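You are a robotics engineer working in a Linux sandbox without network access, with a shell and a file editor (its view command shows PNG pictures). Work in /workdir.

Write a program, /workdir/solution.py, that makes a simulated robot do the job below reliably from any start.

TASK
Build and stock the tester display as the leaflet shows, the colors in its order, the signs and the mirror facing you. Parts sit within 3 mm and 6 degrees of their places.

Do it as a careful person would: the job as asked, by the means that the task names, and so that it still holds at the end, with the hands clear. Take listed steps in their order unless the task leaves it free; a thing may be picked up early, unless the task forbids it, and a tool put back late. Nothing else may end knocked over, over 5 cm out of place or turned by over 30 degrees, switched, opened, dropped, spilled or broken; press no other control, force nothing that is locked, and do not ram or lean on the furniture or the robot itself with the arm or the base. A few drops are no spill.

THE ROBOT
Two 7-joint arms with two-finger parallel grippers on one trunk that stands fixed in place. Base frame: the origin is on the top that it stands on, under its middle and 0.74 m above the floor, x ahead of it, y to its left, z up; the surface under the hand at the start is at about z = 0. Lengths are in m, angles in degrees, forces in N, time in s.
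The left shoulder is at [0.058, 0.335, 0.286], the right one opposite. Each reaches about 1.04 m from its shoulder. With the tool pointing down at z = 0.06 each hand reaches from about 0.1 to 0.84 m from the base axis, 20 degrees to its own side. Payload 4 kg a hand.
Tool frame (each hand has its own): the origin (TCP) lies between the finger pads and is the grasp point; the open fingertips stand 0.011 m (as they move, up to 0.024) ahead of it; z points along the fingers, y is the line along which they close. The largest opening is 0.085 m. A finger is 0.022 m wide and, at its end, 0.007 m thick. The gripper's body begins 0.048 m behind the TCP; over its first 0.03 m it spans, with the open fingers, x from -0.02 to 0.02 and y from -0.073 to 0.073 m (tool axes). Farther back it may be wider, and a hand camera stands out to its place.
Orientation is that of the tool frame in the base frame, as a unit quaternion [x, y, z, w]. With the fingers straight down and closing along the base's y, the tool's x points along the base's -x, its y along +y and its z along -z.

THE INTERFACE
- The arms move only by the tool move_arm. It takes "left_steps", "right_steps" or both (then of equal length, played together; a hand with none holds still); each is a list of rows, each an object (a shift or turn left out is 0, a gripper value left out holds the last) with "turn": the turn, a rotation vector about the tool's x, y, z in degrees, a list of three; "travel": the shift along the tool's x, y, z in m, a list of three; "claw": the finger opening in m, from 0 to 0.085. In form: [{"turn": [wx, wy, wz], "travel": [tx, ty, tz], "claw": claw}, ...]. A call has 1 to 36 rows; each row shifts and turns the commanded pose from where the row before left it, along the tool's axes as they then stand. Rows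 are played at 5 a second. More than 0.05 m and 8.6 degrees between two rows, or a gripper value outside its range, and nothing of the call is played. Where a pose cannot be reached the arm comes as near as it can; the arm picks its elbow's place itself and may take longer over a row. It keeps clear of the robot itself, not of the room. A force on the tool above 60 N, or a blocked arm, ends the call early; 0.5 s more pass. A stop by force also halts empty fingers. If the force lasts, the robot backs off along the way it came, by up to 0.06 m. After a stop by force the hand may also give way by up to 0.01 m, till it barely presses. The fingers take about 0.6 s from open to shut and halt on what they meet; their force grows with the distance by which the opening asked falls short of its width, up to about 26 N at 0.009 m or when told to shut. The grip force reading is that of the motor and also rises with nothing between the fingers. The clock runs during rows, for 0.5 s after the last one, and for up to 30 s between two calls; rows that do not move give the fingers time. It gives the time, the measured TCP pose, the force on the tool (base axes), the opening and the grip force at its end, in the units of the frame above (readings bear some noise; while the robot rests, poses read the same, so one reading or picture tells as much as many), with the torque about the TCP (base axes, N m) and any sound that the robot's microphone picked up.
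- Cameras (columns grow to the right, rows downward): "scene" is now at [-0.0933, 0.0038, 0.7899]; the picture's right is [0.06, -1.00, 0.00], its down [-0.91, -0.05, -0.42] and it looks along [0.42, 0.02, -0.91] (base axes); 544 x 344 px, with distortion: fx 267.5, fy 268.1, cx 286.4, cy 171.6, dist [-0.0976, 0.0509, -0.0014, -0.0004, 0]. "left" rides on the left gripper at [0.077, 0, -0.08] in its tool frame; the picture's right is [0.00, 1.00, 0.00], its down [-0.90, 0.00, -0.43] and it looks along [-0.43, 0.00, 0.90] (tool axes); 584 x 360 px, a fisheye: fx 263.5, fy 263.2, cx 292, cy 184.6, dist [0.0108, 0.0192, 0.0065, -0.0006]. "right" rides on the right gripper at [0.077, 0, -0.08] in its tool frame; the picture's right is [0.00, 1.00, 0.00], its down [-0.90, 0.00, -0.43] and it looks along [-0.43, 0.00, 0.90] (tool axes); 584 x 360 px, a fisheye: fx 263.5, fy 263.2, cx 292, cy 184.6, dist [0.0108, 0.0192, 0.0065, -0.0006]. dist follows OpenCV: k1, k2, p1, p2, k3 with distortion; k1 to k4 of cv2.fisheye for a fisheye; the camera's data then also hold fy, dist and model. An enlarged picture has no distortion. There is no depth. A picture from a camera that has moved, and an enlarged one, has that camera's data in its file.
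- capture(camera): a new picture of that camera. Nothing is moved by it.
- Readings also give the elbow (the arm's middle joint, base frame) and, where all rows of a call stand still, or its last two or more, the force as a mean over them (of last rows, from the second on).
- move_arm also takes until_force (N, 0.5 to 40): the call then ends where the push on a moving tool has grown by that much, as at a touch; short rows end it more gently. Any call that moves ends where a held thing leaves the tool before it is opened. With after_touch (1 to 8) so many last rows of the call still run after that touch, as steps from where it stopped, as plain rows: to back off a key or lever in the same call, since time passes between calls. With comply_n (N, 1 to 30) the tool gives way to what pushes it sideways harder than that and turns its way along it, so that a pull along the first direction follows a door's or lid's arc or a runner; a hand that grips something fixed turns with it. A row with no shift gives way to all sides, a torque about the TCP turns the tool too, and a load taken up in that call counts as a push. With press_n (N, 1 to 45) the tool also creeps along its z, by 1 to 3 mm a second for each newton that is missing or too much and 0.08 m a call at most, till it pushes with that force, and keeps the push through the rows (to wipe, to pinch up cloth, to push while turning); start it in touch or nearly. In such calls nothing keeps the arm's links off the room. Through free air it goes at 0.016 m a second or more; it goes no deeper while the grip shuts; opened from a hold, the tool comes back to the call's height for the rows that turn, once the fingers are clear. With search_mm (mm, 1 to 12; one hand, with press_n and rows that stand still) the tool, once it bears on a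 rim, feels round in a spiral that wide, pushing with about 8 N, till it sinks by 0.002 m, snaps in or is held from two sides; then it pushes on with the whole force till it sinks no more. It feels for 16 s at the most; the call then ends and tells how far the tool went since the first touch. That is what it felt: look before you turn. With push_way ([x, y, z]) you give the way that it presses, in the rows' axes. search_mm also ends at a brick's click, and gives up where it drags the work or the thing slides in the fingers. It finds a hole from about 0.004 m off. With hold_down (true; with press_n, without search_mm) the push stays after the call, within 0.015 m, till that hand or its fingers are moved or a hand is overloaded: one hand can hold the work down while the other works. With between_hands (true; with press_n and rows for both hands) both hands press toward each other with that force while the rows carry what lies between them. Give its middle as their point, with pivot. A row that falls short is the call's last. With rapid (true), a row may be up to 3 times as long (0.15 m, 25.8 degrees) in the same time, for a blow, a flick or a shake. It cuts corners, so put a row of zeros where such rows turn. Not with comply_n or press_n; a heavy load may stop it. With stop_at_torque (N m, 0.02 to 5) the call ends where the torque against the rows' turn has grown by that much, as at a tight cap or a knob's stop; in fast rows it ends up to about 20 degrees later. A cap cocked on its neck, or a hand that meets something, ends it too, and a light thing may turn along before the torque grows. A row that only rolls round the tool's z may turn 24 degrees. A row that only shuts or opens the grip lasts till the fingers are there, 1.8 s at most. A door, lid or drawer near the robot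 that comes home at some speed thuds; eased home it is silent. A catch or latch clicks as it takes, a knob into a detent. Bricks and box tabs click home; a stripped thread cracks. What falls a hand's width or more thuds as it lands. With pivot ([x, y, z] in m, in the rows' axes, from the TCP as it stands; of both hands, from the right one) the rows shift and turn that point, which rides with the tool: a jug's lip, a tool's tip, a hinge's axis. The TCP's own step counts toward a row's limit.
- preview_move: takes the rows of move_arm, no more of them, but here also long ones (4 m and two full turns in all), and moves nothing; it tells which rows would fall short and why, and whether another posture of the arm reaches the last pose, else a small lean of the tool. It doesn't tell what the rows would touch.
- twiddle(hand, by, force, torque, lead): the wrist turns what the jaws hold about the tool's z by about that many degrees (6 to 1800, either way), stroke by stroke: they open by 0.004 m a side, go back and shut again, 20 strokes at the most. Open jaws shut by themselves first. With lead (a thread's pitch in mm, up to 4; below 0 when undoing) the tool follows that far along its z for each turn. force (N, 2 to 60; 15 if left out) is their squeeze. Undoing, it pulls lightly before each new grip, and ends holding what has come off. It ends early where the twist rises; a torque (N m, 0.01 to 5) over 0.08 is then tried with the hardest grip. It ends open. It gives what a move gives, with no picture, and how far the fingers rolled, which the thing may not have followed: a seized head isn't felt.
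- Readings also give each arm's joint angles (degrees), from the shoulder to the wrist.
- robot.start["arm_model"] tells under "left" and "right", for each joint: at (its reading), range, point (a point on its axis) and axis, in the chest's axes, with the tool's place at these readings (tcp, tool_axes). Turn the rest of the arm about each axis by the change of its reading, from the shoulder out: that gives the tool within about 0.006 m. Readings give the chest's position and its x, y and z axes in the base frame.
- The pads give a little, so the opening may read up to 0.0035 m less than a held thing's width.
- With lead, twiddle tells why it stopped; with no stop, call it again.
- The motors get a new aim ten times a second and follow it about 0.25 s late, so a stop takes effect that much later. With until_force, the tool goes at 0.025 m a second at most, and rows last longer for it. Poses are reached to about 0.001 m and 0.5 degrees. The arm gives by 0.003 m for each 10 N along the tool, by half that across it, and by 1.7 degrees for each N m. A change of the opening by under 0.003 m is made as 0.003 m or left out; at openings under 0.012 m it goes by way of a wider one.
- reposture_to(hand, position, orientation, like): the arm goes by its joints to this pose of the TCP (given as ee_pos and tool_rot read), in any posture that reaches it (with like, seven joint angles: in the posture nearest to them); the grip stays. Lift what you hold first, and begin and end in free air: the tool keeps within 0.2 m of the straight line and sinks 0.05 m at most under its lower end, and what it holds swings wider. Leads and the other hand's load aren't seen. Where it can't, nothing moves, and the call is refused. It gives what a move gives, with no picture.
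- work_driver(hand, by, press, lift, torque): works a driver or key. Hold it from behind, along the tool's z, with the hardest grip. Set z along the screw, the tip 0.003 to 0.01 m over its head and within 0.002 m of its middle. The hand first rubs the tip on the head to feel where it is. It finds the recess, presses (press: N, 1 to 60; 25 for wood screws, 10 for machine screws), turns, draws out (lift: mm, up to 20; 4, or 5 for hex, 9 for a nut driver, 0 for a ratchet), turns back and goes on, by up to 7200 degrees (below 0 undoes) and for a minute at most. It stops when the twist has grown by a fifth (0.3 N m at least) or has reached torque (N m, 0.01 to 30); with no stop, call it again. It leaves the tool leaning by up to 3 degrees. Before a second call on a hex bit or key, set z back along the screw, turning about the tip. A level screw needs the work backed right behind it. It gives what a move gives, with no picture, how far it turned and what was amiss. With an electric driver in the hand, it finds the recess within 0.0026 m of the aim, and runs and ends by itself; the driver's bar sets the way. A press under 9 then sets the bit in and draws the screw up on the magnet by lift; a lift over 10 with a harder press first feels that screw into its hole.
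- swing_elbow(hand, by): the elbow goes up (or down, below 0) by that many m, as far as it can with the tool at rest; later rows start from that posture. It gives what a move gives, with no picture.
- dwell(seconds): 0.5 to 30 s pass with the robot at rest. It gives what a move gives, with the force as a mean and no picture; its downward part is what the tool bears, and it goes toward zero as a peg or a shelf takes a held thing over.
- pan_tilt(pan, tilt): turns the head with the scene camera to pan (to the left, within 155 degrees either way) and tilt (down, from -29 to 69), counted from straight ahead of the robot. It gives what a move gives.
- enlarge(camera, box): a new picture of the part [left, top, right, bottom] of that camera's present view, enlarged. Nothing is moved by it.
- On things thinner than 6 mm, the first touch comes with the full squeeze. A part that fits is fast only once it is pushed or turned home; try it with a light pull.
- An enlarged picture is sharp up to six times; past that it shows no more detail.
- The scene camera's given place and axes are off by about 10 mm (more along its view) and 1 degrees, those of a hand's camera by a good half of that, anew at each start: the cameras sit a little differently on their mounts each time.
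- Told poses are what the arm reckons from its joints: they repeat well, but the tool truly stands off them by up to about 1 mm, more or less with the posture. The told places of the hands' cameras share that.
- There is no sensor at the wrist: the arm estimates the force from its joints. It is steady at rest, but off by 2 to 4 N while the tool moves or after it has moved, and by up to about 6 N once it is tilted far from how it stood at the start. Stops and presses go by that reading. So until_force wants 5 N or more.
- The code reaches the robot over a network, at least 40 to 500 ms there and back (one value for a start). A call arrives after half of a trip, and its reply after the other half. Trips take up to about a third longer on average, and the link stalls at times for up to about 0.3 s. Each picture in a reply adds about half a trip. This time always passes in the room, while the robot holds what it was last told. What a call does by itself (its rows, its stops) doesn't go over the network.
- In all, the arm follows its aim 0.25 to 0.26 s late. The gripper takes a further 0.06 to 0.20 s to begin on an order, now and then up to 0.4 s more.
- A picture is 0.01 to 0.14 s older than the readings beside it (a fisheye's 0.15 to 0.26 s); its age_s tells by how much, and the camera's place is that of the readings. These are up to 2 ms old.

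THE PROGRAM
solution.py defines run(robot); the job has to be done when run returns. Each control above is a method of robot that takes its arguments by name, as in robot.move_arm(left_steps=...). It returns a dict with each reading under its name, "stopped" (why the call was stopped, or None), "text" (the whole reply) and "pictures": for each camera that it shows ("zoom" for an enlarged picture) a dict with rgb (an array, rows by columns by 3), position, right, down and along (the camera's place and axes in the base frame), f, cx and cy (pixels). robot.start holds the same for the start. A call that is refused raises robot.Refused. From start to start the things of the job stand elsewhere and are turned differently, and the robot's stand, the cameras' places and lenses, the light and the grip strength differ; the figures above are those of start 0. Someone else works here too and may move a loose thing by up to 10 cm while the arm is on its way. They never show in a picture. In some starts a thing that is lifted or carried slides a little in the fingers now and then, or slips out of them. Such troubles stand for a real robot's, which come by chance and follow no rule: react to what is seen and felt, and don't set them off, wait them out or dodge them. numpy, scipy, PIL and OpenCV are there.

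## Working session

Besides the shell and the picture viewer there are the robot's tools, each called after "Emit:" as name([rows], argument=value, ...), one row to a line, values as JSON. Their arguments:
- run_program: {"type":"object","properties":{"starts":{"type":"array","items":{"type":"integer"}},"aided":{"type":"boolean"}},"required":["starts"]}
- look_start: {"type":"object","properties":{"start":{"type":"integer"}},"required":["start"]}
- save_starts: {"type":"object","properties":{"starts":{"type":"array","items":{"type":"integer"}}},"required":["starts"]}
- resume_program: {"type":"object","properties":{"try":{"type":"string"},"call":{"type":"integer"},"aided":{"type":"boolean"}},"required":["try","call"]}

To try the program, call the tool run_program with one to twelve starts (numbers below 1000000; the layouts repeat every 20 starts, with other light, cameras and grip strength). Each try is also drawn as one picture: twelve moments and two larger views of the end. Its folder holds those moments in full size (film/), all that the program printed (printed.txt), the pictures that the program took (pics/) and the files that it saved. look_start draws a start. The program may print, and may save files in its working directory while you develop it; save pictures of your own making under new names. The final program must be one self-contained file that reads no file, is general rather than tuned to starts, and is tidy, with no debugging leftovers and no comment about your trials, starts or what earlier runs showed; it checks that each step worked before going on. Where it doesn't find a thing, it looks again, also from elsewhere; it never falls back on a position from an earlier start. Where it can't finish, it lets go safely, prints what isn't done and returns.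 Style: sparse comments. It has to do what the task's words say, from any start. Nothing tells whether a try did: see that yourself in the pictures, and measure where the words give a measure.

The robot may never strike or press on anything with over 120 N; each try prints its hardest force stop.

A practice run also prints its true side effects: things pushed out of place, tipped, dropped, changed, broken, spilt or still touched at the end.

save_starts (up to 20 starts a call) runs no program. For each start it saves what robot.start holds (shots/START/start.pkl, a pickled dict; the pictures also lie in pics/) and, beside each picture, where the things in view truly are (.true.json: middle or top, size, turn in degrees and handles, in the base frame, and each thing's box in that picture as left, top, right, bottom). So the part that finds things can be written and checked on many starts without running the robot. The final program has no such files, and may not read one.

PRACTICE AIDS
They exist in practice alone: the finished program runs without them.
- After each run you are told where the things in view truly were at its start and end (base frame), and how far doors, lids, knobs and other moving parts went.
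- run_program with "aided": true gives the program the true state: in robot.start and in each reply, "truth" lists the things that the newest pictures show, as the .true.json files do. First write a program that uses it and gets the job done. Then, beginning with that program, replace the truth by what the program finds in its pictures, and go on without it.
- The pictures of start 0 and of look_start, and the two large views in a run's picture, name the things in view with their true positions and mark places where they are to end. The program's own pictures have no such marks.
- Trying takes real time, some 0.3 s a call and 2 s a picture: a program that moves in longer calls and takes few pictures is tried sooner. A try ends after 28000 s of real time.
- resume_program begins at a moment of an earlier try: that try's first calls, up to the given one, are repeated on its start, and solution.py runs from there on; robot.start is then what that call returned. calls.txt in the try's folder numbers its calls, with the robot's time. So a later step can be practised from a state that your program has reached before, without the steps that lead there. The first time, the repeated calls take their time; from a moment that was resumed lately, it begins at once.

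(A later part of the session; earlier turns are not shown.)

```bash
cd /workdir && cat src/d_job.py
```

```text
# ---------------------------------------------------------------- the job

CRUISE, CEILING = 0.27, 0.41
APPROACH = 75 * MM
HOVER = 16 * MM
MARGIN = 14 * MM
TOUCH, BUMP, PUSH, KNOCK = 6.0, 9.0, 12.0, 18.0   # N


def viewpoint(hand, target, distance, yaw, tip):
    """A hand's pose from which target lies ahead of the fingers in its picture."""
    pose = turn(Z, yaw) @ turn(Y, tip + 180)
    sight = pose[:3, :3] @ np.array([-np.sin(14 * DEG), 0, np.cos(14 * DEG)])
    return frame(target - distance * sight - carry(pose, hand.mount[:3, 3])) @ pose


def raised(pose, height):
    return shift(z=max(0.0, height - pose[2, 3])) @ pose


def cheapest_first(options, *costs):
    """The options of finite cost in the order of their summed costs, worked out only as needed."""
    queue = [(0, index, 0, option) for index, option in enumerate(options)]
    while queue:
        total, index, done, option = heapq.heappop(queue)
        if done == len(costs):
            yield option
        elif (total := total + costs[done](*option)) < np.inf:
            heapq.heappush(queue, (total, index, done + 1, option))


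class Job:
    def __init__(self, robot):
        self.link = Link(robot)
        self.scene = Camera(self.link, 'scene')
        self.hands = {name: Hand(self.link, name) for name in ('left', 'right')}
        self.parts = kit()
        self.plinth = Plinth('plinth', 0, 0, 0)
        self.trays = []

    def things(self, *without):
        """All that has a known place, as shapes with their poses."""
        return [(part.shape, part.pose) for part in (self.plinth, *self.parts)
                if part.pose is not None and part not in without]

    @property
    def built(self):
        return [self.plinth] + [part for part in self.parts if part.fitted]

    def move_built(self, move):
        for part in self.built:
            part.pose = move @ part.pose

    # ---- getting about

    def room(self, tool, opening, things, load=None, floor=0.0):
        """The least gap between a hand, with its load, and the things."""
        fingers = gripper(round(opening / MM))
        gap = carry(tool, np.vstack([fingers.hull, WRIST.hull]))[:, 2].min() - floor
        for shape, pose in things:
            if gap < 0:
                break
            points = carry(inv(tool) @ pose, shape.skin)
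            points = points[np.hypot(points[:, 0], points[:, 1]) < 0.2]
            gap = min(gap, fingers.gap_to(points), WRIST.gap_to(points))
            if load:
                gap = min(gap, load[0].gap_to(carry(inv(load[1]), points)))
        return gap

    def near_leaflet(self, tool):
        if self.plinth.pose is None or tool[2, 3] > CRUISE + 0.02:
            return False
        return carry(inv(self.plinth.pose), wrist_of(tool))[0] > 0.24

    def way(self, hand, start, goal, part=None, hold=None):
        """Up, across and down: as low as the things allow, and wide of the robot's body."""
        things, load, low = self.things(part), None, CRUISE
        opening = hand.opening if part else 0.085
        if part:
            load = part.shape, hold
            low = 0.05 + max(pose[2, 3] - carry(pose @ hold, part.shape.hull)[:, 2].min()
                             for pose in (start, goal))

        @functools.cache
        def across(height, ahead):
            first, *middle, last = hand.across(raised(start, height), raised(goal, height))
            return [first, *(shift(max(0, ahead - pose[0, 3])) @ pose for pose in middle), last]

        def blocked(*route):
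            clear = all((pose[2, 3] >= CRUISE or hand.posture(pose)[3] < JOINT_LIMITS[3] - 2)
                        and self.room(pose, opening, things, load) > MARGIN
                        for pose in trace(across(*route), 0.02, 10))
            return 0 if clear else np.inf

        def squeeze(*route):
            return sum(max(0, MARGIN - self.room(pose, opening, BODY, load, -np.inf))
                       for pose in trace([start, *across(*route), goal], 0.02, 10))

        routes = cheapest_first(itertools.product(np.arange(low, CEILING, 0.015), (0, 0.16, 0.21, 0.26)),
                                lambda height, ahead: height / 2 + ahead / 20, blocked, squeeze)
        return [*across(*next(routes, (CEILING, 0))), goal]

    def travel(self, hand, goal, claw=None):
        path = self.way(hand, hand.pose, goal, hand.held, hand.hold)
        direct = hand.reaches(*path)
        if not direct or (hand.awry and not hand.held):
            note('  reposture', hand.name, hand.reading('joint angles'), show(goal))
            height = max(path[0][2, 3], CRUISE) + 0.04
            hand.move(raised(hand.pose, height))
            if not hand.reposture(raised(goal, height)) and not direct:
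                hand.reposture(raised(self.rest_pose(hand), height))
            path = self.way(hand, hand.pose, goal, hand.held, hand.hold)
        if hand.held:
            hand.go(*path[:-1])
            hand.go(goal, until_force=KNOCK)
        else:
            hand.go(*path, claw=claw)

    def rest_pose(self, hand):
        return shift(0.36, 0.45 * hand.side, 0.32) @ turn(Z, 60 * hand.side) @ turn(Y, 180)

    def park(self, hand):
        if np.linalg.norm(hand.pose[:3, 3] - self.rest_pose(hand)[:3, 3]) > 0.02:
            self.travel(hand, self.rest_pose(hand))

    def clear_for(self, hand):
        for other in self.hands.values():
            if other is not hand:
                self.park(other)

    def tour(self, hand, target, distance, sides):
        """Takes the hand's camera to each (yaw, tip) side of a target that it can reach."""
        for yaw, tip in sides:
            view = viewpoint(hand, target, distance, yaw * hand.side, tip)
            cramped = self.room(view, hand.opening, self.things() + BODY) < MARGIN
            if cramped or self.near_leaflet(view) or hand.strain(view) == np.inf:
                continue
            try:
                self.clear_for(hand)
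                self.travel(hand, view)
            except Trouble:
                continue
            yield hand

    # ---- first looks

    def sight_slots(self, camera, near, span):
        """A picture of the plinth, its pose as that picture shows it, and the share of edges met."""
        picture = camera.look(carry(near, Plinth.shape.hull), span)
        ray = unit(near[:3, 3] - picture.pose[:3, 3])
        for farther in (0, 12, -12, 24, -24, 36, -36, 48, -48):
            poses = spun(frame(farther * MM * ray) @ near, range(-6, 7))
            pose, _ = sweep(picture, Plinth.slots, poses, patch(span + 0.014, 2 * MM), 2 * MM)
            pose, share = settle(picture, [Plinth.slots], pose, spread(10, 10, 10, 2, 2, 2),
                                 reaches=(12, 8, 5, 3, 2))
            if share > 0.9:
                break
        return picture, pose, share

    def find_plinth(self):
        """The bare plinth as the scene camera sees it, or failing that a hand's camera."""
        tours = (self.tour(hand, 0.3 * X, 0.5, [(0, 10)]) for hand in self.hands.values())
        for camera in itertools.chain([self.scene] * 2, *tours):
            picture = camera.capture()
            near, _ = sweep(picture, Plinth.shape, spun(shift(0.35), range(-45, 46, 3)),
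                            patch(0.35, 6 * MM), 6 * MM,
                            allowed=on_colour(picture, Plinth.mask, Plinth.marks))
            picture, pose, share = self.sight_slots(camera, near, 0.03)
            note('plinth', camera.name, share, show(near), show(pose))
            if share > 0.7:
                return shift(*near[:2, 3]) @ turn(Z, heading(pose))
        raise Trouble('the plinth was not found')

    def plinth_views(self, hand):
        """Pictures of the plinth from several sides, each with the plinth's pose in the camera."""
        span = 0.07
        for camera in self.tour(hand, self.plinth.pose[:3, 3], 0.37,
                                ((0, 15), (0, -15), (80, -15), (40, 15), (80, 5), (0, 0), (-30, 0))):
            picture, pose, share = self.sight_slots(camera, self.plinth.pose, span)
            note(hand.name, 'view', share)
            if share > 0.8:
                self.plinth.pose, span = shift(*pose[:2, 3]) @ turn(Z, heading(pose)), 0.025
                yield picture, inv(picture.pose) @ pose

    def calibrate(self, hand):
        """Finds how the hand's camera sits on its mount, and with that the plinth's true place."""
        views = list(itertools.islice(self.plinth_views(hand), 4))
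        if len(views) < 3:
            raise Trouble(f'the {hand.name} camera could not make out the plinth')
        sigma = np.r_[spread(8, 8, 8, 1, 1, 1), spread(30, 30, 0.3, 0.05, 0.05, 5)]
        hull = Plinth.shape.hull

        def posed(picture, x):
            return inv(picture.told @ nudge(x[:6])) @ self.plinth.pose @ nudge(x[6:])

        def misses(x):
            return np.concatenate([(carry(posed(picture, x), hull) - carry(seen, hull)).ravel() / MM
                                   for picture, seen in views] + [x / sigma])

        first = least_squares(misses, np.zeros(12), x_scale=sigma).x
        terms = [(picture, Plinth.slots,
                  lambda x, p=picture, i=12 + 6 * n: nudge(x[i:i + 6]) @ posed(p, first + x[:12]), ())
                 for n, (picture, _) in enumerate(views)]
        arm_error = np.tile(spread(0.25, 0.25, 0.25, 0.03, 0.03, 0.03), len(views))
        x, share = fit(terms, np.r_[sigma, arm_error], (6, 3, 2))
        x = first + x[:12]
        note(hand.name, share, show(nudge(x[:6])), show(level(self.plinth.pose @ nudge(x[6:]))))
        if share < 0.8:
            raise Trouble(f'the views of the {hand.name} camera do not agree')
        hand.correction = nudge(x[:6])
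        self.plinth.pose = level(self.plinth.pose @ nudge(x[6:]))

    def calibrate_scene(self):
        picture, pose, share = self.sight_slots(self.scene, self.plinth.pose, 0.07)
        if share > 0.7:
            self.scene.correction = inv(picture.told) @ self.plinth.pose @ inv(pose) @ picture.pose
        note('scene', share, show(self.scene.correction))

    def leaflet_views(self):
        for y in (0.22, 0.0, 0.44, -0.22):
            region = corners((0.15, y - 0.25, 0), (0.35, y + 0.25, 0.15))
            yield self.scene.look(carry(self.plinth.pose, region), 0)
        for y in (0.2, 0.35, 0.0, -0.2):
            hand = self.hands['left' if y >= 0 else 'right']
            middle = carry(self.plinth.pose, (0.27, y, 0.1))
            for camera in self.tour(hand, middle, 0.42, [(0, -25)]):
                yield camera.look(middle + corners((-0.06, -0.2, -0.1), (0.06, 0.2, 0.1)), 0)

    def read_order(self):
        hues = next(filter(None, map(read_leaflet, self.leaflet_views())), None)
        if hues is None:
            raise Trouble('the leaflet could not be read')
        rounds = sorted((p for p in self.parts if isinstance(p, Round)),
                        key=lambda p: (-p.seat[0, 3], -p.seat[1, 3]))
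        for part, hue in zip(rounds, hues):
            part.paint(hue, [h for other, h in zip(rounds, hues) if type(other) is type(part)])
        note('hues', np.round(hues))

    def views(self, close):
        """Pictures of the table, each with the middle of what it shows."""
        x, y = self.plinth.pose[:2, 3]
        for around in () if close else ((x, y + 0.28), (x, y - 0.29), (0.1, -0.1)):
            region = np.vstack([corners((-0.18, -0.2, 0), (0.18, 0.2, 0.06)), (0.12, 0, 0.22)])
            yield self.scene.look(carry(shift(*around), region), 0), around
        for around in ((0.12, -0.1), (x, y - 0.29), (0.12, 0.15), (x, y + 0.28)):
            hand = self.hands['left' if around[1] > y else 'right']
            for camera in self.tour(hand, np.r_[around, 0], 0.45, [(0, 25 if around[0] < 0.25 else 5)]):
                yield camera.look(carry(shift(*around), corners((-0.2, -0.2, 0), (0.2, 0.2, 0))), 0), around

    def survey(self, wanted, close=False):
        """Looks over the table till the wanted parts are found; close: with the hands' cameras only."""
        waiting = sorted((p for p in self.parts if not p.fitted), key=lambda p: p.mask is None)
        for picture, around in self.views(close):
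            for part in list(waiting):
                centre, span = around, 0.2
                if part.mask is None:
                    if self.parts[-1].pose is None:
                        continue
                    centre, span = carry(self.parts[-1].pose, part.holder), 0.03
                pose, share = spot(picture, part, centre, span, self.things(*waiting))
                if share > (0.55 if part.pose is None or part in wanted else 0.8):
                    part.pose = pose
                    waiting.remove(part)
                    note('  found', part.name, round(share, 2), show(pose))
            if not set(wanted) & set(waiting):
                return

    def place_trays(self):
        """Works out where the trays are from what stands in their holders."""
        sides, header = [p.pose for p in self.parts if isinstance(p, Side)], self.parts[-1].pose
        if all(pose is not None for pose in (*sides, header)):
            self.trays = [(PANEL_TRAY, between(*sides, 0.5)), (TESTER_TRAY, header)]

    def seek(self, part):
        """Looks closely round where a part fell or was last seen. Tells whether it is there."""
        around = part.fell_at if part.pose is None else carry(part.pose, part.middle)[:2]
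        if around is None:
            return False
        size, middle = np.ptp(part.shape.hull, axis=0), np.r_[around, part.middle[2]]
        hands = sorted(self.hands.values(), key=lambda hand: -hand.side * around[1])
        for hand in hands:
            hand.claw(0.085)
        sides = ((0, 0), (70, -15), (0, 25), (0, -20), (-40, 10), (40, 20), (90, 15))
        tours = (self.tour(hand, middle, 0.3 + 0.4 * np.linalg.norm(size), sides) for hand in hands)
        region = middle + corners(-size / 2 - (0.09, 0.09, 0), size / 2 + (0.09, 0.09, 0))
        pictures = [camera.look(region) for camera in itertools.islice(itertools.chain(*tours), 3)]
        if not pictures:
            return False
        others = self.things(part)
        for index, (shape, pose) in enumerate(self.trays):
            move, share = settle_together(pictures, [(shape, pose, others)], pose,
                                          spread(3, 3, 0.3, 0.05, 0.05, 1), (10, 6, 3, 2))
            note('  tray', round(share, 2), show(inv(pose) @ move @ pose))
            if share > 0.4:
                self.trays[index] = shape, move @ pose
        pose, share = spot_fallen(pictures, part, around, others, self.trays)
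        note('  sought', round(share, 2), carry(pose, part.middle) / MM, 'lean', round(lean(pose), 1), pose[:3, 2])
        if share > 0.55:
            part.pose = pose
        return share > 0.55

    def follow_display(self):
        """Finds the display again, should it have been pushed away."""
        hull = Plinth.shape.hull
< truncated lines 307-382 >
... 360 - 180), round(heading(hover) % 360 - 180), 'lean', round(180 - lean(tool)), round(180 - lean(end)), 'w', grip.width, carry(inv(tool) @ pose, part.middle) / MM, hand.posture(tool).round(), hand.posture(end).round())
            self.clear_for(hand)
            with contextlib.suppress(Trouble):
                self.travel(hand, raised(near, CRUISE), claw=grip.opening)
                if hand.awry:
                    hand.reposture(hand.pose)
                if hand.reaches(near, tool, *self.way(hand, lifted, hover, part, inv(grip.pose)), end):
                    part.pose = pose
                    return hand, grip, goal
            note('TROUBLE in choose')
            part.barred.append(wrist_of(tool))
        if not any(self.choices(part, part.pose, goals)):
            part.barred.clear()
        raise Trouble(f'the {part.name} is out of reach')

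    def bare_spot(self):
        """The freest place behind the plinth, where a part can be taken anew."""
        self.clear_for(None)
        spots = [self.plinth.pose @ shift(0.16, y) for y in np.arange(-0.12, 0.13, 0.03)]
        picture = self.scene.look([spot[:3, 3] for spot in spots], 0.06)

        def clutter(spot):
            at = picture.pixels(carry(spot, patch(0.04, 2 * MM)))
            return picture.sample(picture.cue(bright), at).std()
        return min(spots, key=clutter)

    def check_on(self, hand, part, span):
        """Looks at a waiting part again and makes sure that it is still about there."""
        picture = hand.look(carry(part.pose, part.shape.hull), span + 3 * MM)
        shapes, others, sigma = part.showing, self.things(part), spread(2, 2, 0.7, *part.wobble)
        turns = (0,) if isinstance(part, Round) else range(-4, 5)
        if toppled(part.pose):
            shapes, others, sigma = part.shapes, others + self.trays, spread(2, 2, 1, 1, 1, 3)
        pose, _ = sweep(picture, shapes[0], spun(part.pose, turns), patch(span, MM), MM, others, crop=True)
        pose, share = settle(picture, shapes, pose, sigma, others, reaches=(8, 4, 3, 2))
        note('  look', 0, round(share, 2), show(pose))
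        if share < 0.45:
            raise Trouble(f'the {part.name} is not where it was')
        part.pose = pose

    def pick(self, hand, part, grip):
        def short_by(distance):
            return part.pose @ grip.pose @ shift(z=-distance)

        part.barred.append(wrist_of(short_by(0)))
        self.check_on(hand, part, 15 * MM)
        if hand.pose[2, 3] > short_by(APPROACH)[2, 3] + 0.03:
            hand.go(short_by(APPROACH), until_force=BUMP)
            self.check_on(hand, part, 8 * MM)
        hand.go(short_by(0.03), until_force=BUMP)
        self.check_on(hand, part, 4 * MM)
        hand.go(short_by(0), pace=5 * MM, until_force=BUMP)
        hand.claw(0)
        note('  width', hand.opening / MM, hand.reading('joint angles'))
        if not -3.5 * MM < hand.opening - grip.width < 3 * MM:
            hand.claw(grip.opening)
            raise Trouble(f'the fingers missed the {part.name}')
        part.barred.pop()
        hand.held, hand.hold, hand.span = part, inv(hand.pose) @ part.pose, grip.width
        part.home, part.pose = part.pose, None
        hand.go(shift(z=part.sunk + 0.02) @ hand.pose, pace=8 * MM)
        self.gauge(hand)

    def gauge(self, hand):
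        """Measures how the part lies in the fingers, where it may have slid."""
        part = hand.held
        pictures = [hand.look(carry(hand.pose @ hand.hold, points), 8 * MM)
                    for points in (part.shape.hull, *part.details)]
        tool = hand.tool_at(pictures[0])
        pose, share = in_fingers(pictures, part, tool, hand.hold, hand.span)
        note('  hold', round(share, 2), show(inv(tool) @ pose @ inv(hand.hold)))
        if share < 0.3:
            raise Trouble(f'the {part.name} cannot be made out in the fingers')
        hand.hold = inv(tool) @ pose

    def sight(self, hand, part):
        """Measures what carries the part, from over its seat."""
        carriers, seat = self.carriers(part), self.seat_of(part)
        pictures = [hand.look(carry(seat @ shift(z=part.depth), points))
                    for points in (corners((-0.07, -0.11, 0), (0.07, 0.11, 0)), *part.details)]
        load = [(part.shape, hand.tool_at(pictures[0]) @ hand.hold)] if hand.held else []
        members = [(shape, p.pose, self.things(p) + load)
                   for p in (carriers if len(carriers) == 1 else self.built)
                   for shape in (*p.landmarks(pictures[0].pose[:3, 3]), *part.guides)]

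        def fitted(start, reaches):
            moved = [(shape, start @ pose, rest) for shape, pose, rest in members]
            move, share = settle_together(pictures, moved, seat, spread(2, 2, 0.7, 0.2, 0.2, 0.4), reaches)
            return move @ start, share

        tries = [fitted(np.eye(4), reaches) for reaches in ((10, 6, 3, 2), (30, 18, 10, 6, 3, 2))]
        tries += [fitted(frame(offset), (6, 3, 2)) for offset in patch(2.5 * MM, 2.5 * MM)]
        move, share = best_of(tries)
        note('  sight', round(share, 2), show(inv(seat) @ move @ seat))
        if share < 0.4:
            raise Trouble(f'the place for the {part.name} is not where it was')
        self.move_built(move)

    def line_up(self, hand, goal):
        """Brings the part's feet over the goal as closely as the aim's steps allow."""
        part = hand.held
        steps = np.array(list(itertools.product(*[range(-n, n + 1) for n in (3, 3, 2, 2, 2, 1)])))
        turns = Rotation.from_rotvec(steps[:, 3:] * AIM_STEP[3:]).as_matrix()
        for attempt in range(6):
            tool = hand.pose
            held = tool @ hand.hold
            feet = (carry(held, part.feet) - tool[:3, 3]) @ turns.transpose(0, 2, 1)
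            feet = carry(inv(goal), feet + (tool[:3, 3] + steps[:, :3] * MM)[:, None]) - part.feet
            miss = np.abs(feet[..., :2]).max((1, 2))
            slant = np.linalg.norm(np.cross(turns @ held[:3, 2], goal[:3, 2]), axis=1)
            cost = miss + 0.6 * slant * part.depth + 0.1 * np.abs(feet[..., 2]).max(1)
            cost += 0.02 * MM * np.count_nonzero(steps, axis=1)
            best = cost.argmin()
            note('  line', show(inv(goal) @ held), steps[best], round(miss[best] / MM, 2))
            now = len(steps) // 2
            if best == now or cost[now] < part.play * (0.6 + 0.08 * attempt):
                break
            hand.step(steps[best])

    def ease_in(self, hand, seat):
        """Lowers the part under a force limit, feeling for the opening if it meets the rim.
        Tells whether it went home."""
        depth = hand.held.depth

        def height():
            return (inv(seat) @ hand.pose @ hand.hold)[2, 3]

        for limit in (TOUCH, PUSH):
            if height() > depth / 5:
                hand.move(shift(z=-height() - depth / 3 - MM) @ hand.pose, pace=MM, until_force=limit)
                note('  down', limit, show(inv(seat) @ hand.pose @ hand.hold), hand.reading('contact_force'))
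            if height() > 1.15 * depth:
                return False
        if height() > depth / 2:
            hand.play([{}] * 5, press_n=8, search_mm=3, push_way=(-hand.pose[2, :3]).tolist())
            note('  search', show(inv(seat) @ hand.pose @ hand.hold))
        return -depth / 3 < height() < depth / 2

    def let_go(self, hand):
        part = hand.held
        part.pose, hand.held = hand.pose @ hand.hold, None
        hand.claw(hand.span + 8 * MM)
        hand.move(hand.pose @ shift(z=-0.05), pace=0.01)

    def set_down(self, hand, place):
        """Puts the held part on a place other than its seat."""
        part = hand.held
        above = shift(z=part.sunk + 8 * MM) @ place
        self.travel(hand, shift(z=HOVER) @ above @ inv(hand.hold))
        self.gauge(hand)
        hand.go(above @ inv(hand.hold), pace=5 * MM, until_force=BUMP)
        if not toppled(place):
            self.line_up(hand, above)
        hand.move(shift(z=-part.sunk - 14 * MM) @ hand.pose, pace=MM, until_force=TOUCH)
        note('  set down', show(inv(place) @ hand.pose @ hand.hold))
        self.let_go(hand)

    def insert(self, hand, part):
        def hover():
            return self.seat_of(part) @ shift(*part.aside, part.depth + HOVER) @ inv(hand.hold)

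        self.travel(hand, hover())
        for _ in range(4):
            self.gauge(hand)
            self.sight(hand, part)
            seat = self.seat_of(part)
            above = seat @ shift(z=part.depth + part.headroom)
            path = [pose @ inv(hand.hold) for pose in (seat @ shift(z=part.depth + HOVER), above)]
            if not hand.move(*path, pace=5 * MM, until_force=TOUCH):
                self.line_up(hand, above)
                if self.ease_in(hand, seat):
                    return self.let_go(hand)
            hand.move(raised(hand.pose, hover()[2, 3]), hover(), pace=4 * MM, until_force=KNOCK)
        raise Trouble(f'the {part.name} would not go in')

    def in_place(self, part, pose):
        off = inv(self.seat_of(part)) @ pose
        return not toppled(off) and np.abs(carry(off, part.middle) - part.middle).max() < 3 * MM

    def round_about(self, hand, part):
        return self.tour(hand, carry(part.pose, part.middle), 0.36, ((0, -15), (60, -15), (80, 0), (0, 0)))

    def sits(self, hand, part):
        """Looks whether a part that was let go sits in its place."""
        seat, sigma = self.seat_of(part), spread(1, 1, 1.5, 1, 1, part.wobble[2])
        picture = hand.look(carry(seat, part.shape.hull), 6 * MM)
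        starts = list(itertools.product((seat, part.pose), ((8, 4, 2), (24, 12, 6, 3, 2))))
        starts += [(frame(offset) @ seat, (6, 3, 2)) for offset in patch(1.5 * MM, 1.5 * MM)]
        starts += [(shift(z=share * part.depth) @ seat, (12, 6, 3, 2)) for share in (0.5, 1)]
        fits = [settle(picture, part.shapes, start, sigma, self.things(part), reaches)
                for start, reaches in starts]
        pose, share = best_of([found for found in fits if self.in_place(part, found[0])] or [(seat, 0.0)])
        note('  seated', round(share, 2), show(inv(seat) @ pose), round(max(s for _, s in fits), 2))
        if share < max(0.4, best_of(fits)[1] - 0.15):
            return False
        part.pose = pose
        return True

    def inspect(self, hand, part):
        """In doubt, measures the display anew, as it may have been nudged, and looks from other sides."""
        tour = self.round_about(hand, part)
        part.fitted = self.sits(hand, part)
        for camera in () if part.fitted else itertools.islice(itertools.chain([hand], tour), 4):
            with contextlib.suppress(Trouble):
                self.sight(camera, part)
            part.fitted = self.sits(camera, part)
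            if part.fitted:
                break
        if not part.fitted:
            raise Trouble(f'the {part.name} does not sit right')

    # ---- the whole job

    def prepare(self):
        for hand in self.hands.values():
            x, y, _ = hand.pose[:3, 3]
            hand.move(frame((min(x, 0.4), y, 0.32), hand.pose[:3, :3]))
        for hand in self.hands.values():
            hand.reposture(self.rest_pose(hand))
        self.clear_for(None)
        self.plinth.pose = self.find_plinth()
        for hand in self.hands.values():
            self.clear_for(hand)
            self.calibrate(hand)
        self.clear_for(None)
        self.calibrate_scene()
        self.read_order()
        self.survey(self.parts)
        self.place_trays()

    def needs_new_grip(self, part):
        if toppled(part.pose) and part.stands_free:
            return True
        movable = part.stands_free or (toppled(part.pose) and part.lying)
        return movable and not any(self.choices(part, part.pose, [self.seat_of(part)]))

    def move_aside(self, part):
        """Stands a part on the bare table, or lays it there so that it can be stood up next."""
        spot = self.bare_spot()
        places = spun(spot, range(0, 360, 30)) if part.stands_free else [self.seat_of(part)]
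        if not any(self.choices(part, part.pose, places)):
            ways = [spot @ part.resting(pose) for way in part.lying for pose in spun(way, range(0, 360, 45))]
            places = [pose for pose in ways if any(self.choices(part, pose, places))]
        hand, grip, place = self.choose(part, places)
        self.pick(hand, part, grip)
        self.set_down(hand, place)

    def install(self, part):
        if self.in_place(part, part.pose):   # it slipped into its seat
            part.pose = self.seat_of(part)
            part.fitted = any(self.sits(hand, part) for hand in self.round_about(self.hands[part.hand], part))
            if part.fitted:
                return
        for _ in range(2):
            if self.needs_new_grip(part):
                self.move_aside(part)
        hand, grip, _ = self.choose(part, [self.seat_of(part)])
        self.pick(hand, part, grip)
        self.insert(hand, part)
        self.inspect(hand, part)

    def free_hands(self):
        """Puts back what is still held."""
        for hand in self.hands.values():
            if hand.held:
                try:
                    self.set_down(hand, hand.held.home)
                except Trouble:
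                    if hand.held:
                        hand.move(shift(z=-0.3) @ hand.pose, pace=4 * MM, until_force=TOUCH)
                        self.let_go(hand)

    def persist(self, part):
        """Installs a part, looking round anew after each setback."""
        for attempt in range(5):
            try:
                if attempt or part.pose is None:
                    self.clear_for(None)
                    self.follow_display()
                    disturbed = attempt > 1 or part.home is not None
                    if not (disturbed and self.seek(part)):
                        self.clear_for(None)
                        self.survey([part], close=attempt % 2 == 0)
                if part.pose is None:
                    raise Trouble(f'the {part.name} was not found')
                return self.install(part)
            except Trouble as trouble:
                note('TROUBLE', trouble)
                print(f'Setback: {trouble}.')
                self.free_hands()

    def build(self):
        """Installs all in order; what had to be left gets another go before the header is in the way."""
        *rest, header = self.parts
        for part in (*rest, *rest, header):
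            if not part.fitted and all(p is self.plinth or p.fitted for p in self.carriers(part)):
                self.persist(part)
        self.clear_for(None)

    def run(self):
        try:
            self.prepare()
            self.build()
        except Trouble as trouble:
            print(f'Stopped: {trouble}.')
        missing = [part.name for part in self.parts if not part.fitted]
        print(f'Not done: {", ".join(missing)}.' if missing else 'The display is complete.')


def run(robot):
    Job(robot).run()
```

```bash
cd /workdir && sed -n 300,390p src/d_job.py
```

```text
        if share > 0.55:
            part.pose = pose
        return share > 0.55

    def follow_display(self):
        """Finds the display again, should it have been pushed away."""
        hull = Plinth.shape.hull
        picture = self.scene.look(carry(self.plinth.pose, hull), 0.11)
        pose, score = sweep(picture, Plinth.shape, spun(self.plinth.pose, range(-30, 31, 2)),
                            patch(0.11, 3 * MM), 3 * MM)
        note('  display', round(score, 2), show(inv(self.plinth.pose) @ pose))
        if score > 0.4 and np.abs(carry(pose, hull) - carry(self.plinth.pose, hull)).max() > 15 * MM:
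            self.move_built(pose @ inv(self.plinth.pose))
            members = [(part.shape, part.pose, self.things(part)) for part in self.built]
            move, _ = settle_together([picture], members, pose, spread(6, 6, 0.3, 0.05, 0.05, 2),
                                      (20, 12, 6, 3))
            self.move_built(move)
            note('  display moved', _, show(self.plinth.pose))

    # ---- handling

    def seat_of(self, part):
        """Where the part belongs, going by the things that carry it."""
        carriers = self.carriers(part)
        if len(carriers) == 1:
            return carriers[0].pose @ inv(carriers[0].seat) @ part.seat
        left, right = (carry(side.pose @ inv(side.seat), (part.seat[0, 3], side.seat[1, 3], part.seat[2, 3]))
                       for side in carriers)
        across = unit(left - right)
        back = unit(np.cross(across, Z))
        return frame((left + right) / 2, np.c_[back, across, np.cross(back, across)])

    def carriers(self, part):
        return [p for p in (self.plinth, *self.parts) if p.name in part.stands_on]

    def choices(self, part, start, goals):
        """Hands and grips with room and reach both at the start and at a goal, the best first."""
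        things = self.things(part) + BODY + (self.trays if toppled(start) or part.home is not None else [])
        floor = np.clip(carry(start, part.shape.hull)[:, 2].min(), 0, TRAY_FLOOR)
        if toppled(start) and part.pinches:
            starts, grips = [start], part.rescue_grips(start)
        else:
            starts, grips = [start @ turn(Z, spin) for spin in part.spins], part.grips()
        poses, origins = [*starts, *goals], range(len(starts))

        @functools.cache
        def strain(hand, grip, at):
            tool = poses[at] @ grip.pose
            if self.near_leaflet(tool):
                return np.inf
            return max(hand.strain(tool), hand.strain(raised(tool, CRUISE)))

        @functools.cache
        def tightness(grip, at):
            tool = poses[at] @ grip.pose
            if at in origins:
                stages = (0, grip.width), (0, grip.opening), (APPROACH, grip.opening)
                wanted, gap = 7, min(self.room(tool @ shift(z=-back), opening, things, floor=floor)
                                     for back, opening in stages)
            else:
                wanted, gap = 4, self.room(tool, grip.width + 8 * MM, things)
            return max(0, wanted - gap / MM) if gap > MM else np.inf

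        def twist(grip, a, b):
            return angle_gap(heading(poses[a] @ grip.pose), heading(poses[b] @ grip.pose)) / 200

        for grip, hand, a, b in cheapest_first(
                itertools.product(grips, self.hands.values(), origins, range(len(starts), len(poses))),
                lambda grip, hand, a, b: grip.awkward + 4 * (hand.name != part.hand),
                lambda grip, hand, a, b: strain(hand, grip, a),
                lambda grip, hand, a, b: strain(hand, grip, b) + twist(grip, a, b),
                lambda grip, hand, a, b: tightness(grip, a),
                lambda grip, hand, a, b: tightness(grip, b)):
            if all(np.linalg.norm(wrist_of(poses[a] @ grip.pose) - point) > 0.04 for point in part.barred):
                yield hand, poses[a], grip, poses[b]

    def choose(self, part, goals):
        """Brings a hand over the part, for the best grip that the arm can play through."""
        for hand, pose, grip, goal in itertools.islice(self.choices(part, part.pose, goals), 6):
            tool, end = pose @ grip.pose, goal @ grip.pose
            near, lifted = tool @ shift(z=-APPROACH), shift(z=part.sunk + 0.02) @ tool
            hover = shift(z=part.depth + HOVER) @ end
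            note('  grip', hand.name, 'yaw', round(heading(tool) % 360 - 180), round(heading(hover) % 360 - 180), 'lean', round(180 - lean(tool)), round(180 - lean(end)), 'w', grip.width, carry(inv(tool) @ pose, part.middle) / MM, hand.posture(tool).round(), hand.posture(end).round())
            self.clear_for(hand)
            with contextlib.suppress(Trouble):
                self.travel(hand, raised(near, CRUISE), claw=grip.opening)
                if hand.awry:
                    hand.reposture(hand.pose)
                if hand.reaches(near, tool, *self.way(hand, lifted, hover, part, inv(grip.pose)), end):
                    part.pose = pose
                    return hand, grip, goal
```

```bash
cd /workdir && cat src/b_parts.py
```

```text
# ---------------------------------------------------------------- colours

def bright(rgb):
    return rgb.mean(2)


def dark(rgb):
    return -16 * np.sqrt(rgb.mean(2) + 4)


def warm(rgb):
    return rgb[..., 0] - rgb[..., 2]


def magenta(rgb):
    return rgb[..., 0] / 2 + rgb[..., 2] / 2 - rgb[..., 1]


def palest(rgb):
    return rgb.min(2)


def tint(hue):
    """A cue that is high on this hue and low on grey and on wood."""
    def way(h):
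        return unit(np.cos((h - np.array([0, 120, 240])) * DEG))
    weights = unit(way(hue) - 0.6 * max(0, way(hue) @ way(WOOD_HUE)) * way(WOOD_HUE))
    return lambda rgb: rgb @ weights


def hsv(rgb):
    return cv2.cvtColor(np.float32(rgb) / 255, cv2.COLOR_RGB2HSV)


def coloured(hue, leeway, least, most=1.0, rivals=()):
    def mask(rgb):
        h, s, v = np.moveaxis(hsv(cv2.blur(rgb, (3, 3))), -1, 0)
        limit = functools.reduce(np.minimum, (angle_gap(h, rival) for rival in rivals), leeway)
        return (angle_gap(h, hue) <= limit) & (s > least) & (s <= most) & (v > 0.1)
    return mask


def whitish(rgb):
    _, s, v = np.moveaxis(hsv(cv2.blur(rgb, (3, 3))), -1, 0)
    return (s < 0.15) & (v > 0.6 * np.percentile(v, 90))


def white_balance(rgb):
    pixels = rgb.reshape(-1, 3).astype(float) + 1
    pixels = pixels[(np.ptp(pixels, axis=1) < 0.3 * pixels.max(1)) & (pixels.max(1) < 250)]
    grey = np.median(pixels[pixels.sum(1) >= np.percentile(pixels.sum(1), 60)], 0)
    return grey.mean() / grey


# ---------------------------------------------------------------- the kit
# Each part's frame has its origin under its middle and, in the display, the plinth's axes:
# x to the back, y to the left, z up. Shapes are in mm.

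WOOD_HUE, PANEL_HUE = 35, 328
TRAY_FLOOR = 4 * MM
TESTER_WELLS = (74, 38, -38, -74)
POT_WELLS = (60, 0, -60)
STEP_X, SIDE_Y = 29, 105


def fingertip(opening):
    """How far the fingertips stand ahead of the TCP."""
    swing = np.arcsin(opening / 0.1143 - 0.103)
    return 0.024 + 0.05715 * (np.cos(swing) - np.cos(0.103))


def tray(x0, x1, y0, y1, holders):
    """A tray's rim and its holders, each given by its middle, half sizes and height."""
    shape = Shape(bright, 3 * MM)
    for wall in ((x0, x0 + 6, y0, y1), (x1 - 6, x1, y0, y1), (x0, x1, y0, y0 + 6), (x0, x1, y1 - 6, y1)):
        shape.box(*wall, 0, 8, drawn=False)
    for x, y, dx, dy, height in holders:
        sides = x - dx, x + dx, y - dy, y + dy
        shape.box(*sides, 0, height - 0.1, drawn=False).rim(rectangle(*sides), height, hole=False)
    return shape


PANEL_TRAY = tray(-135, 135, -40, 210, [(-64, 0, 48, 12, 14), (64, 0, 48, 12, 14)])
TESTER_TRAY = tray(-230, 40, -125, 125, [(0, 0, 12, 88, 45), (-60, 55, 10, 41.5, 12),
                                         (-60, -60, 14, 14, 22), (-120, 0, 17, 95, 16)])


@dataclasses.dataclass(eq=False)
class Grip:
    pose: np.ndarray                # of the hand, in the part's frame
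    width: float
    opening: float
    awkward: float


class Part:
    """A part, its seat in the plinth's frame, and where it was last seen."""

    hand = 'right'                  # the hand that is tried first
    stands_on = ('plinth',)
    play = 0.5 * MM                 # clearance on each side in its seat
    sunk = 0.0                      # how deep it stands in its holder on the tray
    headings = range(-30, 31, 3)    # how it may be turned as it waits
    spins = (0,)                    # turns about its z that leave it the same
    wobble = (0.3, 0.3, 1.5)        # how far it may be off its expected turn, in degrees
    slack = (4, 0.3, 4, 0.3, 4, 0.3)   # how it may lie in the fingers, in mm and degrees
    slides, swings = (0, 2, 4, 6, 8, 10, 13), (0,)   # where to start the search for that
    yaws, rolls = (0, 180), (0,)    # ways to take it; at yaw 0 the fingers close along y
    tips = (0, 10, -10, 20, -20, 30, -30, 45, -45)
    mask = None                     # its colour
    holder = None                   # lacking a colour: where it waits, from the header sign
    marks = np.zeros((0, 3))        # points on it that have this colour
    extra = ()                      # further shapes that mark it
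    headroom = 2.5 * MM             # over its seat's rim while it is lined up
    aside = (0, 0)                  # where it is held while the hand looks at its seat
    details = ()                    # spots on it that need a closer look
    guides = ()                     # shapes on its carrier to go by where it hides the others
    stands_free = False             # whether it may be set down without a holder
    lying = ()                      # turns from upright that lay it flat
    pinches = ()                    # (axis, width, point) in mm to take it by when it has toppled

    def __init__(self, name, x, y, z):
        self.name = name
        self.seat = shift(x * MM, y * MM, z * MM)
        self.pose = None
        self.home = None            # where it was taken from
        self.fell_at = None
        self.fitted = False
        self.barred = []            # places of the wrist from which it could not be taken

    @property
    def shapes(self):
        return (self.shape, *self.extra)

    @property
    def middle(self):
        return (self.shape.hull.min(0) + self.shape.hull.max(0)) / 2

    def landmarks(self, eye):
        """The shapes to measure it by, from this point in the base frame."""
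        return self.shapes

    @property
    def showing(self):
        """The shapes that show while it stands in a holder, the most telling one first."""
        return tuple(shape.above(self.sunk) for shape in self.shapes)

    def resting(self, turned):
        """Its pose when it is turned so and rests on the origin."""
        lowest = carry(turned, self.shape.hull)[:, 2].min()
        return shift(*-carry(turned, self.middle)[:2], -lowest) @ turned

    def tumbles(self):
        """Groups of ways that it may have come to lie; one without pinches is sought near upright."""
        if not self.pinches:
            for tilt in range(-30, 31, 6):
                yield spun(self.resting(turn(X, tilt)), np.mean(self.headings) + np.arange(-88, 89, 4))
            return
        for tilt, half in itertools.product(range(0, 181, 15), (0, 180)):
            for spin in np.arange(0, 360 / len(self.spins), 15 / max(np.sin(tilt * DEG), 0.01)):
                ways = spun(turn(Y, tilt) @ turn(Z, spin), range(half, half + 180, 10))
                yield [self.resting(way) for way in ways]

    def grips(self):
        """Grips on the upright part. The pads bear at touch, and their tips reach past it;
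        a positive tip leans the hand away from its camera."""
        back = fingertip(self.width) - self.past
        for (rank, yaw), roll, tip in itertools.product(enumerate(self.yaws), self.rolls, self.tips):
            pose = frame(self.touch) @ turn(Z, yaw) @ turn(X, roll) @ turn(Y, 180 + tip) @ shift(z=-back)
            yield Grip(pose, self.width, min(self.width + self.room, 0.085),
                       rank + abs(roll) / 10 + max(tip / 10, -tip / 7))

    def rescue_grips(self, lying):
        """Grips from above on the part as it lies, down to ones with just a corner of the pads."""
        for (axis, width, point), sign, tip in itertools.product(self.pinches, (1, -1), range(0, 360, 15)):
            across = np.roll(axis, 1)
            axes = np.c_[across, sign * axis, sign * np.cross(across, axis)]
            hand = frame(np.multiply(point, MM), axes) @ turn(Y, tip)
            if (lying @ hand)[2, 2] > -0.55:
                continue
            for aside, past in itertools.product((0, 5, -5, 10, -10), (12, 8, 5, 3, 1.5)):
                pose = hand @ shift(aside * MM, 0, past * MM - fingertip(width * MM))
                own = carry(inv(pose), self.shape.skin)
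                if min(gripper(width + 1).gap_to(own), WRIST.gap_to(own)) > 0:
                    yield Grip(pose, width * MM, min((width + 9) * MM, 0.085), abs(aside) / 5 + 20 / past)


class Plinth(Part):
    shape = Shape(warm, 4 * MM).box(-80, 80, -130, 130, 0, 22).box(60, 78, -91, 91, 10, 48)
    slots = (Shape(bright).box(60, 78, -91, 91, 10, 47.5, drawn=False)
             .rim(rectangle(-40.5, 40.5, SIDE_Y - 3.5, SIDE_Y + 3.5), 22)
             .rim(rectangle(-40.5, 40.5, -SIDE_Y - 3.5, -SIDE_Y + 3.5), 22)
             .rim(rectangle(-70.2, -65.8, -35.5, 35.5), 22)
             .rim(rectangle(66.5, 71.5, -80.3, 80.3), 48))
    edge = (Shape(warm, 1.5 * MM).box(-80, 80, -130, 130, 0, 21.6, rounding=1)
            .box(60, 78, -91, 91, 10, 48, drawn=False))
    mouth = Shape(bright, 1 * MM).rim(rectangle(-70.2, -65.8, -35.5, 35.5), 22)
    throat = Shape(bright).rim(circle(2.4, 69, 78.1, 96), 46).only(slice(10, 28))
    mask = staticmethod(coloured(WOOD_HUE, 12, 0.22, 0.65))
    marks = np.array([(x, y, 22) for x in (-50, 0, 40) for y in (-80, 0, 80)]) * MM

    def landmarks(self, eye):
        return (self.slots.starkest(carry(inv(self.pose), eye)),)


class Side(Part):
    hand = 'left'
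    sunk = 15 * MM
    width, room, depth = 55 * MM, 14 * MM, 14 * MM
    touch, past, yaws = (28.5 * MM, 0, 60 * MM), 10 * MM, (90, -90)
    slack = (3, 0.4, 3, 0.3, 3, 1)
    lying = (turn(Y, 90) @ turn(Z, 90), turn(Y, 90) @ turn(Z, -90))
    pinches = ((X, 55, (28.5, 0, 60)), (X, 55, (28.5, 0, 45)), (X, 80, (0, 0, 7)),
               (Y, 6, (28, 0, 60)), (Y, 6, (44, 0, 35)), (Y, 6, (-44, 0, 23)), (Y, 6, (0, 0, 12)))
    feet = np.array([(-40, 0, 0), (40, 0, 0)]) * MM
    mask = staticmethod(coloured(PANEL_HUE, 16, 0.3, 0.75))
    marks = np.array([(15, 0, 40), (45, 0, 40), (28, 0, 65), (-29, 0, 30), (-48, 0, 25)]) * MM
    shape = (Shape(magenta, 1.5 * MM)
             .box(-56, 4, -3, 3, 14, 32, rounding=0.4).box(1, 56, -3, 3, 14, 72, rounding=0.4)
             .box(-40, -18, -3, 3, 27, 44, rounding=1).box(18, 40, -3, 3, 67, 84, rounding=1)
             .box(-40, 40, -3, 3, 0, 17, rounding=0.5))


class Tier(Part):
    hand = 'left'
    stands_on = ('left side', 'right side')
    headings = range(-120, -59, 2)
    spins = (0, 180)
    play = 0.8 * MM
    width, room, depth = 52 * MM, 14 * MM, 12 * MM
    touch, past, yaws = (0, 0, 10 * MM), 7 * MM, (90, -90)
    slack = (4, 0.5, 3, 0.7, 4, 0.3)
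    feet = np.array([(0, -SIDE_Y, 0), (0, SIDE_Y, 0)]) * MM
    mask = staticmethod(whitish)
    marks = np.array([(x, y, 16) for x in (-21, 21) for y in (-92, -30, 30, 92)]) * MM

    def __init__(self, name, x, z, wells):
        super().__init__(name, x, 0, z)
        self.shape = Shape(bright, 1.5 * MM).box(-26, 26, -118, 118, 0, 15.9, drawn=False)
        self.shape.rim(rectangle(-25.9, 25.9, -117.9, 117.9), 16, hole=False)
        for outline in [rectangle(-11.8, 11.8, y - 3.8, y + 3.8) for y in (-SIDE_Y, SIDE_Y)] + wells:
            self.shape.rim(outline, 16)


class Mirror(Part):
    stands_on = ('tester tier',)
    sunk, holder = 22 * MM, (-60 * MM, -60 * MM, 0)
    width, room, depth = 48 * MM, 20 * MM, 12 * MM
    touch, past = (0, 0, 54 * MM), 15 * MM
    yaws, rolls, tips = (0,), (0, 15, -15, 25, -25, 35, -35), (0, 10, -10)
    slack = (3, 0.4, 3, 4, 4, 3)
    feet = np.array([(0, -5, 0), (0, 5, 0)]) * MM
    face = shift(z=54 * MM) @ turn(Y, -90)
    shape = (Shape(dark, 1 * MM).prism(circle(24), -4, 4, face, rounding=0.3)
             .box(-5, 5, -5, 5, 0, 32, rounding=0.3))
    extra = (Shape(dark, 1 * MM).rim(circle(23.9), 4, False, face).rim(circle(21.55), 4, True, face),)


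class Round(Part):
    headings = (0,)
    spins = tuple(range(0, 360, 15))
    wobble = (0.3, 0.3, 0.01)
    stands_free = True
    lying = (turn(Y, 90),)
    feet = np.zeros((1, 3))

    def paint(self, hue, rivals):
        """Gives it its hue; rivals are those of the others of its kind."""
        self.mask = coloured(hue, 28, 0.33, rivals=rivals)
        self.outline = circle(self.width / 2 / MM - 0.03, sides=64)
        self.shape = Shape(tint(hue), 1 * MM)
        self.shape.prism(self.outline, self.taper, self.height, rounding=self.rounding)


class Tester(Round):
    stands_on = ('tester tier',)
    sunk = 16 * MM
    width, room, depth = 20 * MM, 18 * MM, 12 * MM
    touch, past, yaws = (0, 0, 66 * MM), 14 * MM, (-90, 90, 0, 180)
    taper, height, rounding = 2.5, 78, 1.0
    slack = (4, 0.3, 4, 0.4, 4, 0.01)
    pinches = (*((Y, 20, (0, 0, z)) for z in (62, 45, 28, 12)), (Z, 78, (0, 0, 39)))
    marks = np.array([(0, 0, 62), (0, 0, 69), (0, 0, 76)]) * MM

    def paint(self, hue, rivals):
        super().paint(hue, rivals)
        self.shape.band(self.outline, 51.4, 55.3)


class Pot(Round):
    stands_on = ('pot tier',)
    play = 0.6 * MM
    width, room, depth = 40 * MM, 22 * MM, 12 * MM
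    touch, past, yaws = (0, 0, 25 * MM), 8 * MM, (0, 15, -15, 180, 30, -30)
    tips = (*Part.tips, 5, -5, 15, -15, 25, -25, 37, -37, 60, -60)
    taper, height, rounding = 0, 32, 1.6
    slack = (4, 0.3, 4, 0.7, 4, 0.01)
    pinches = ((Y, 40, (0, 0, 22)), (Y, 40, (0, 0, 12)), (Z, 32, (0, 0, 16)))
    marks = np.c_[circle(15.5, sides=6), np.full(6, 32)] * MM
    extra = (Shape(palest, 1 * MM).rim(circle(11), 32, hole=False),)


class SmallSign(Part):
    sunk, holder = 12 * MM, (-60 * MM, 55 * MM, 0)
    width, room, depth = 70 * MM, 14 * MM, 14 * MM
    touch, past, yaws = (-3 * MM, 0, 32 * MM), 10 * MM, (0,)
    slack = (3, 0.4, 3, 1, 4, 3)
    swings = (0, -3, 3, -6, 6)
    guides = (Plinth.mouth,)
    details = (corners((-8, -38, -14), (8, 38, 0)) * MM,)
    feet = np.array([(0, -35, 0), (0, 35, 0)]) * MM
    shape = Shape(dark, 1.5 * MM).box(-1.9, 1.9, -34.6, 34.6, 0.2, 41.8, rounding=0.4)
    face = frame((-2 * MM, 0, 0), np.c_[-Y, Z, -X])
    letter_t = np.array([(-27.2, 33.85), (-27.2, 32.25), (-24.05, 32.25), (-24.05, 23.85),
                         (-22, 23.85), (-22, 32.25), (-18.8, 32.25), (-18.8, 33.85)])
    letter_e = np.array([(18.2, 33.85), (18.2, 23.85), (26.2, 23.85), (26.2, 25.45), (20.3, 25.45),
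                         (20.3, 28.1), (25.5, 28.1), (25.5, 29.75), (20.3, 29.75), (20.3, 32.25),
                         (25.9, 32.25), (25.9, 33.85)])
    extra = (Shape(bright, 0.7 * MM).box(-1.9, 2, -35, 35, 0, 42, drawn=False)
             .rim(letter_t, 0, False, face).rim(letter_e, 0, False, face),)

    @property
    def showing(self):
        return super().showing[::-1]


class Header(Part):
    sunk = 48 * MM
    width, room, depth = 4 * MM, 20 * MM, 40 * MM
    touch, past, yaws = (0, 20 * MM, 190 * MM), 18 * MM, (-90,)
    tips = (-10, 0, 10)
    wobble = (0.2, 0.2, 1.5)
    slack = (0.3, 1, 5, 0.3, 2, 0.3)
    slides, swings = (0, 7, -7), (0, *np.arange(-6, 6.1, 0.8))
    guides = (Plinth.edge, Plinth.throat)
    aside, headroom = (18 * MM, 0), 8 * MM
    details = (corners((0, 60, 0), (0, 90, 80)) * MM,)
    feet = np.array([(0, -80, 0), (0, 80, 0)]) * MM
    mask = staticmethod(coloured(PANEL_HUE, 22, 0.15))
    marks = np.array([(0, y, z) for y in (-60, 0, 60) for z in (65, 95)]) * MM
    shape = Shape(magenta, 3 * MM).box(-2, 2, -80, 80, 0, 210, rounding=0.4)
    extra = (Shape(magenta, 0.1 * MM).line((-1.2, 80, 0), (1.2, 80, 0), Z, Y),)


def kit():
    """The parts in the leaflet's order."""
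    tester_wells = [circle(10.55, 0, y) for y in TESTER_WELLS] + [rectangle(-5.5, 5.5, -5.5, 5.5)]
    return [Side('left side', 0, SIDE_Y, 8), Side('right side', 0, -SIDE_Y, 8),
            Tier('pot tier', -STEP_X, 40, [circle(20.6, 0, y) for y in POT_WELLS]),
            Tier('tester tier', STEP_X, 80, tester_wells),
            Mirror('mirror', STEP_X, 0, 84),
            *[Tester(f'tester {i + 1}', STEP_X, y, 84) for i, y in enumerate(TESTER_WELLS)][::-1],
            *[Pot(f'pot {i + 1}', -STEP_X, y, 44) for i, y in enumerate(POT_WELLS)],
            SmallSign('small sign', -68, 0, 8), Header('header sign', 69, 0, 8)]
```

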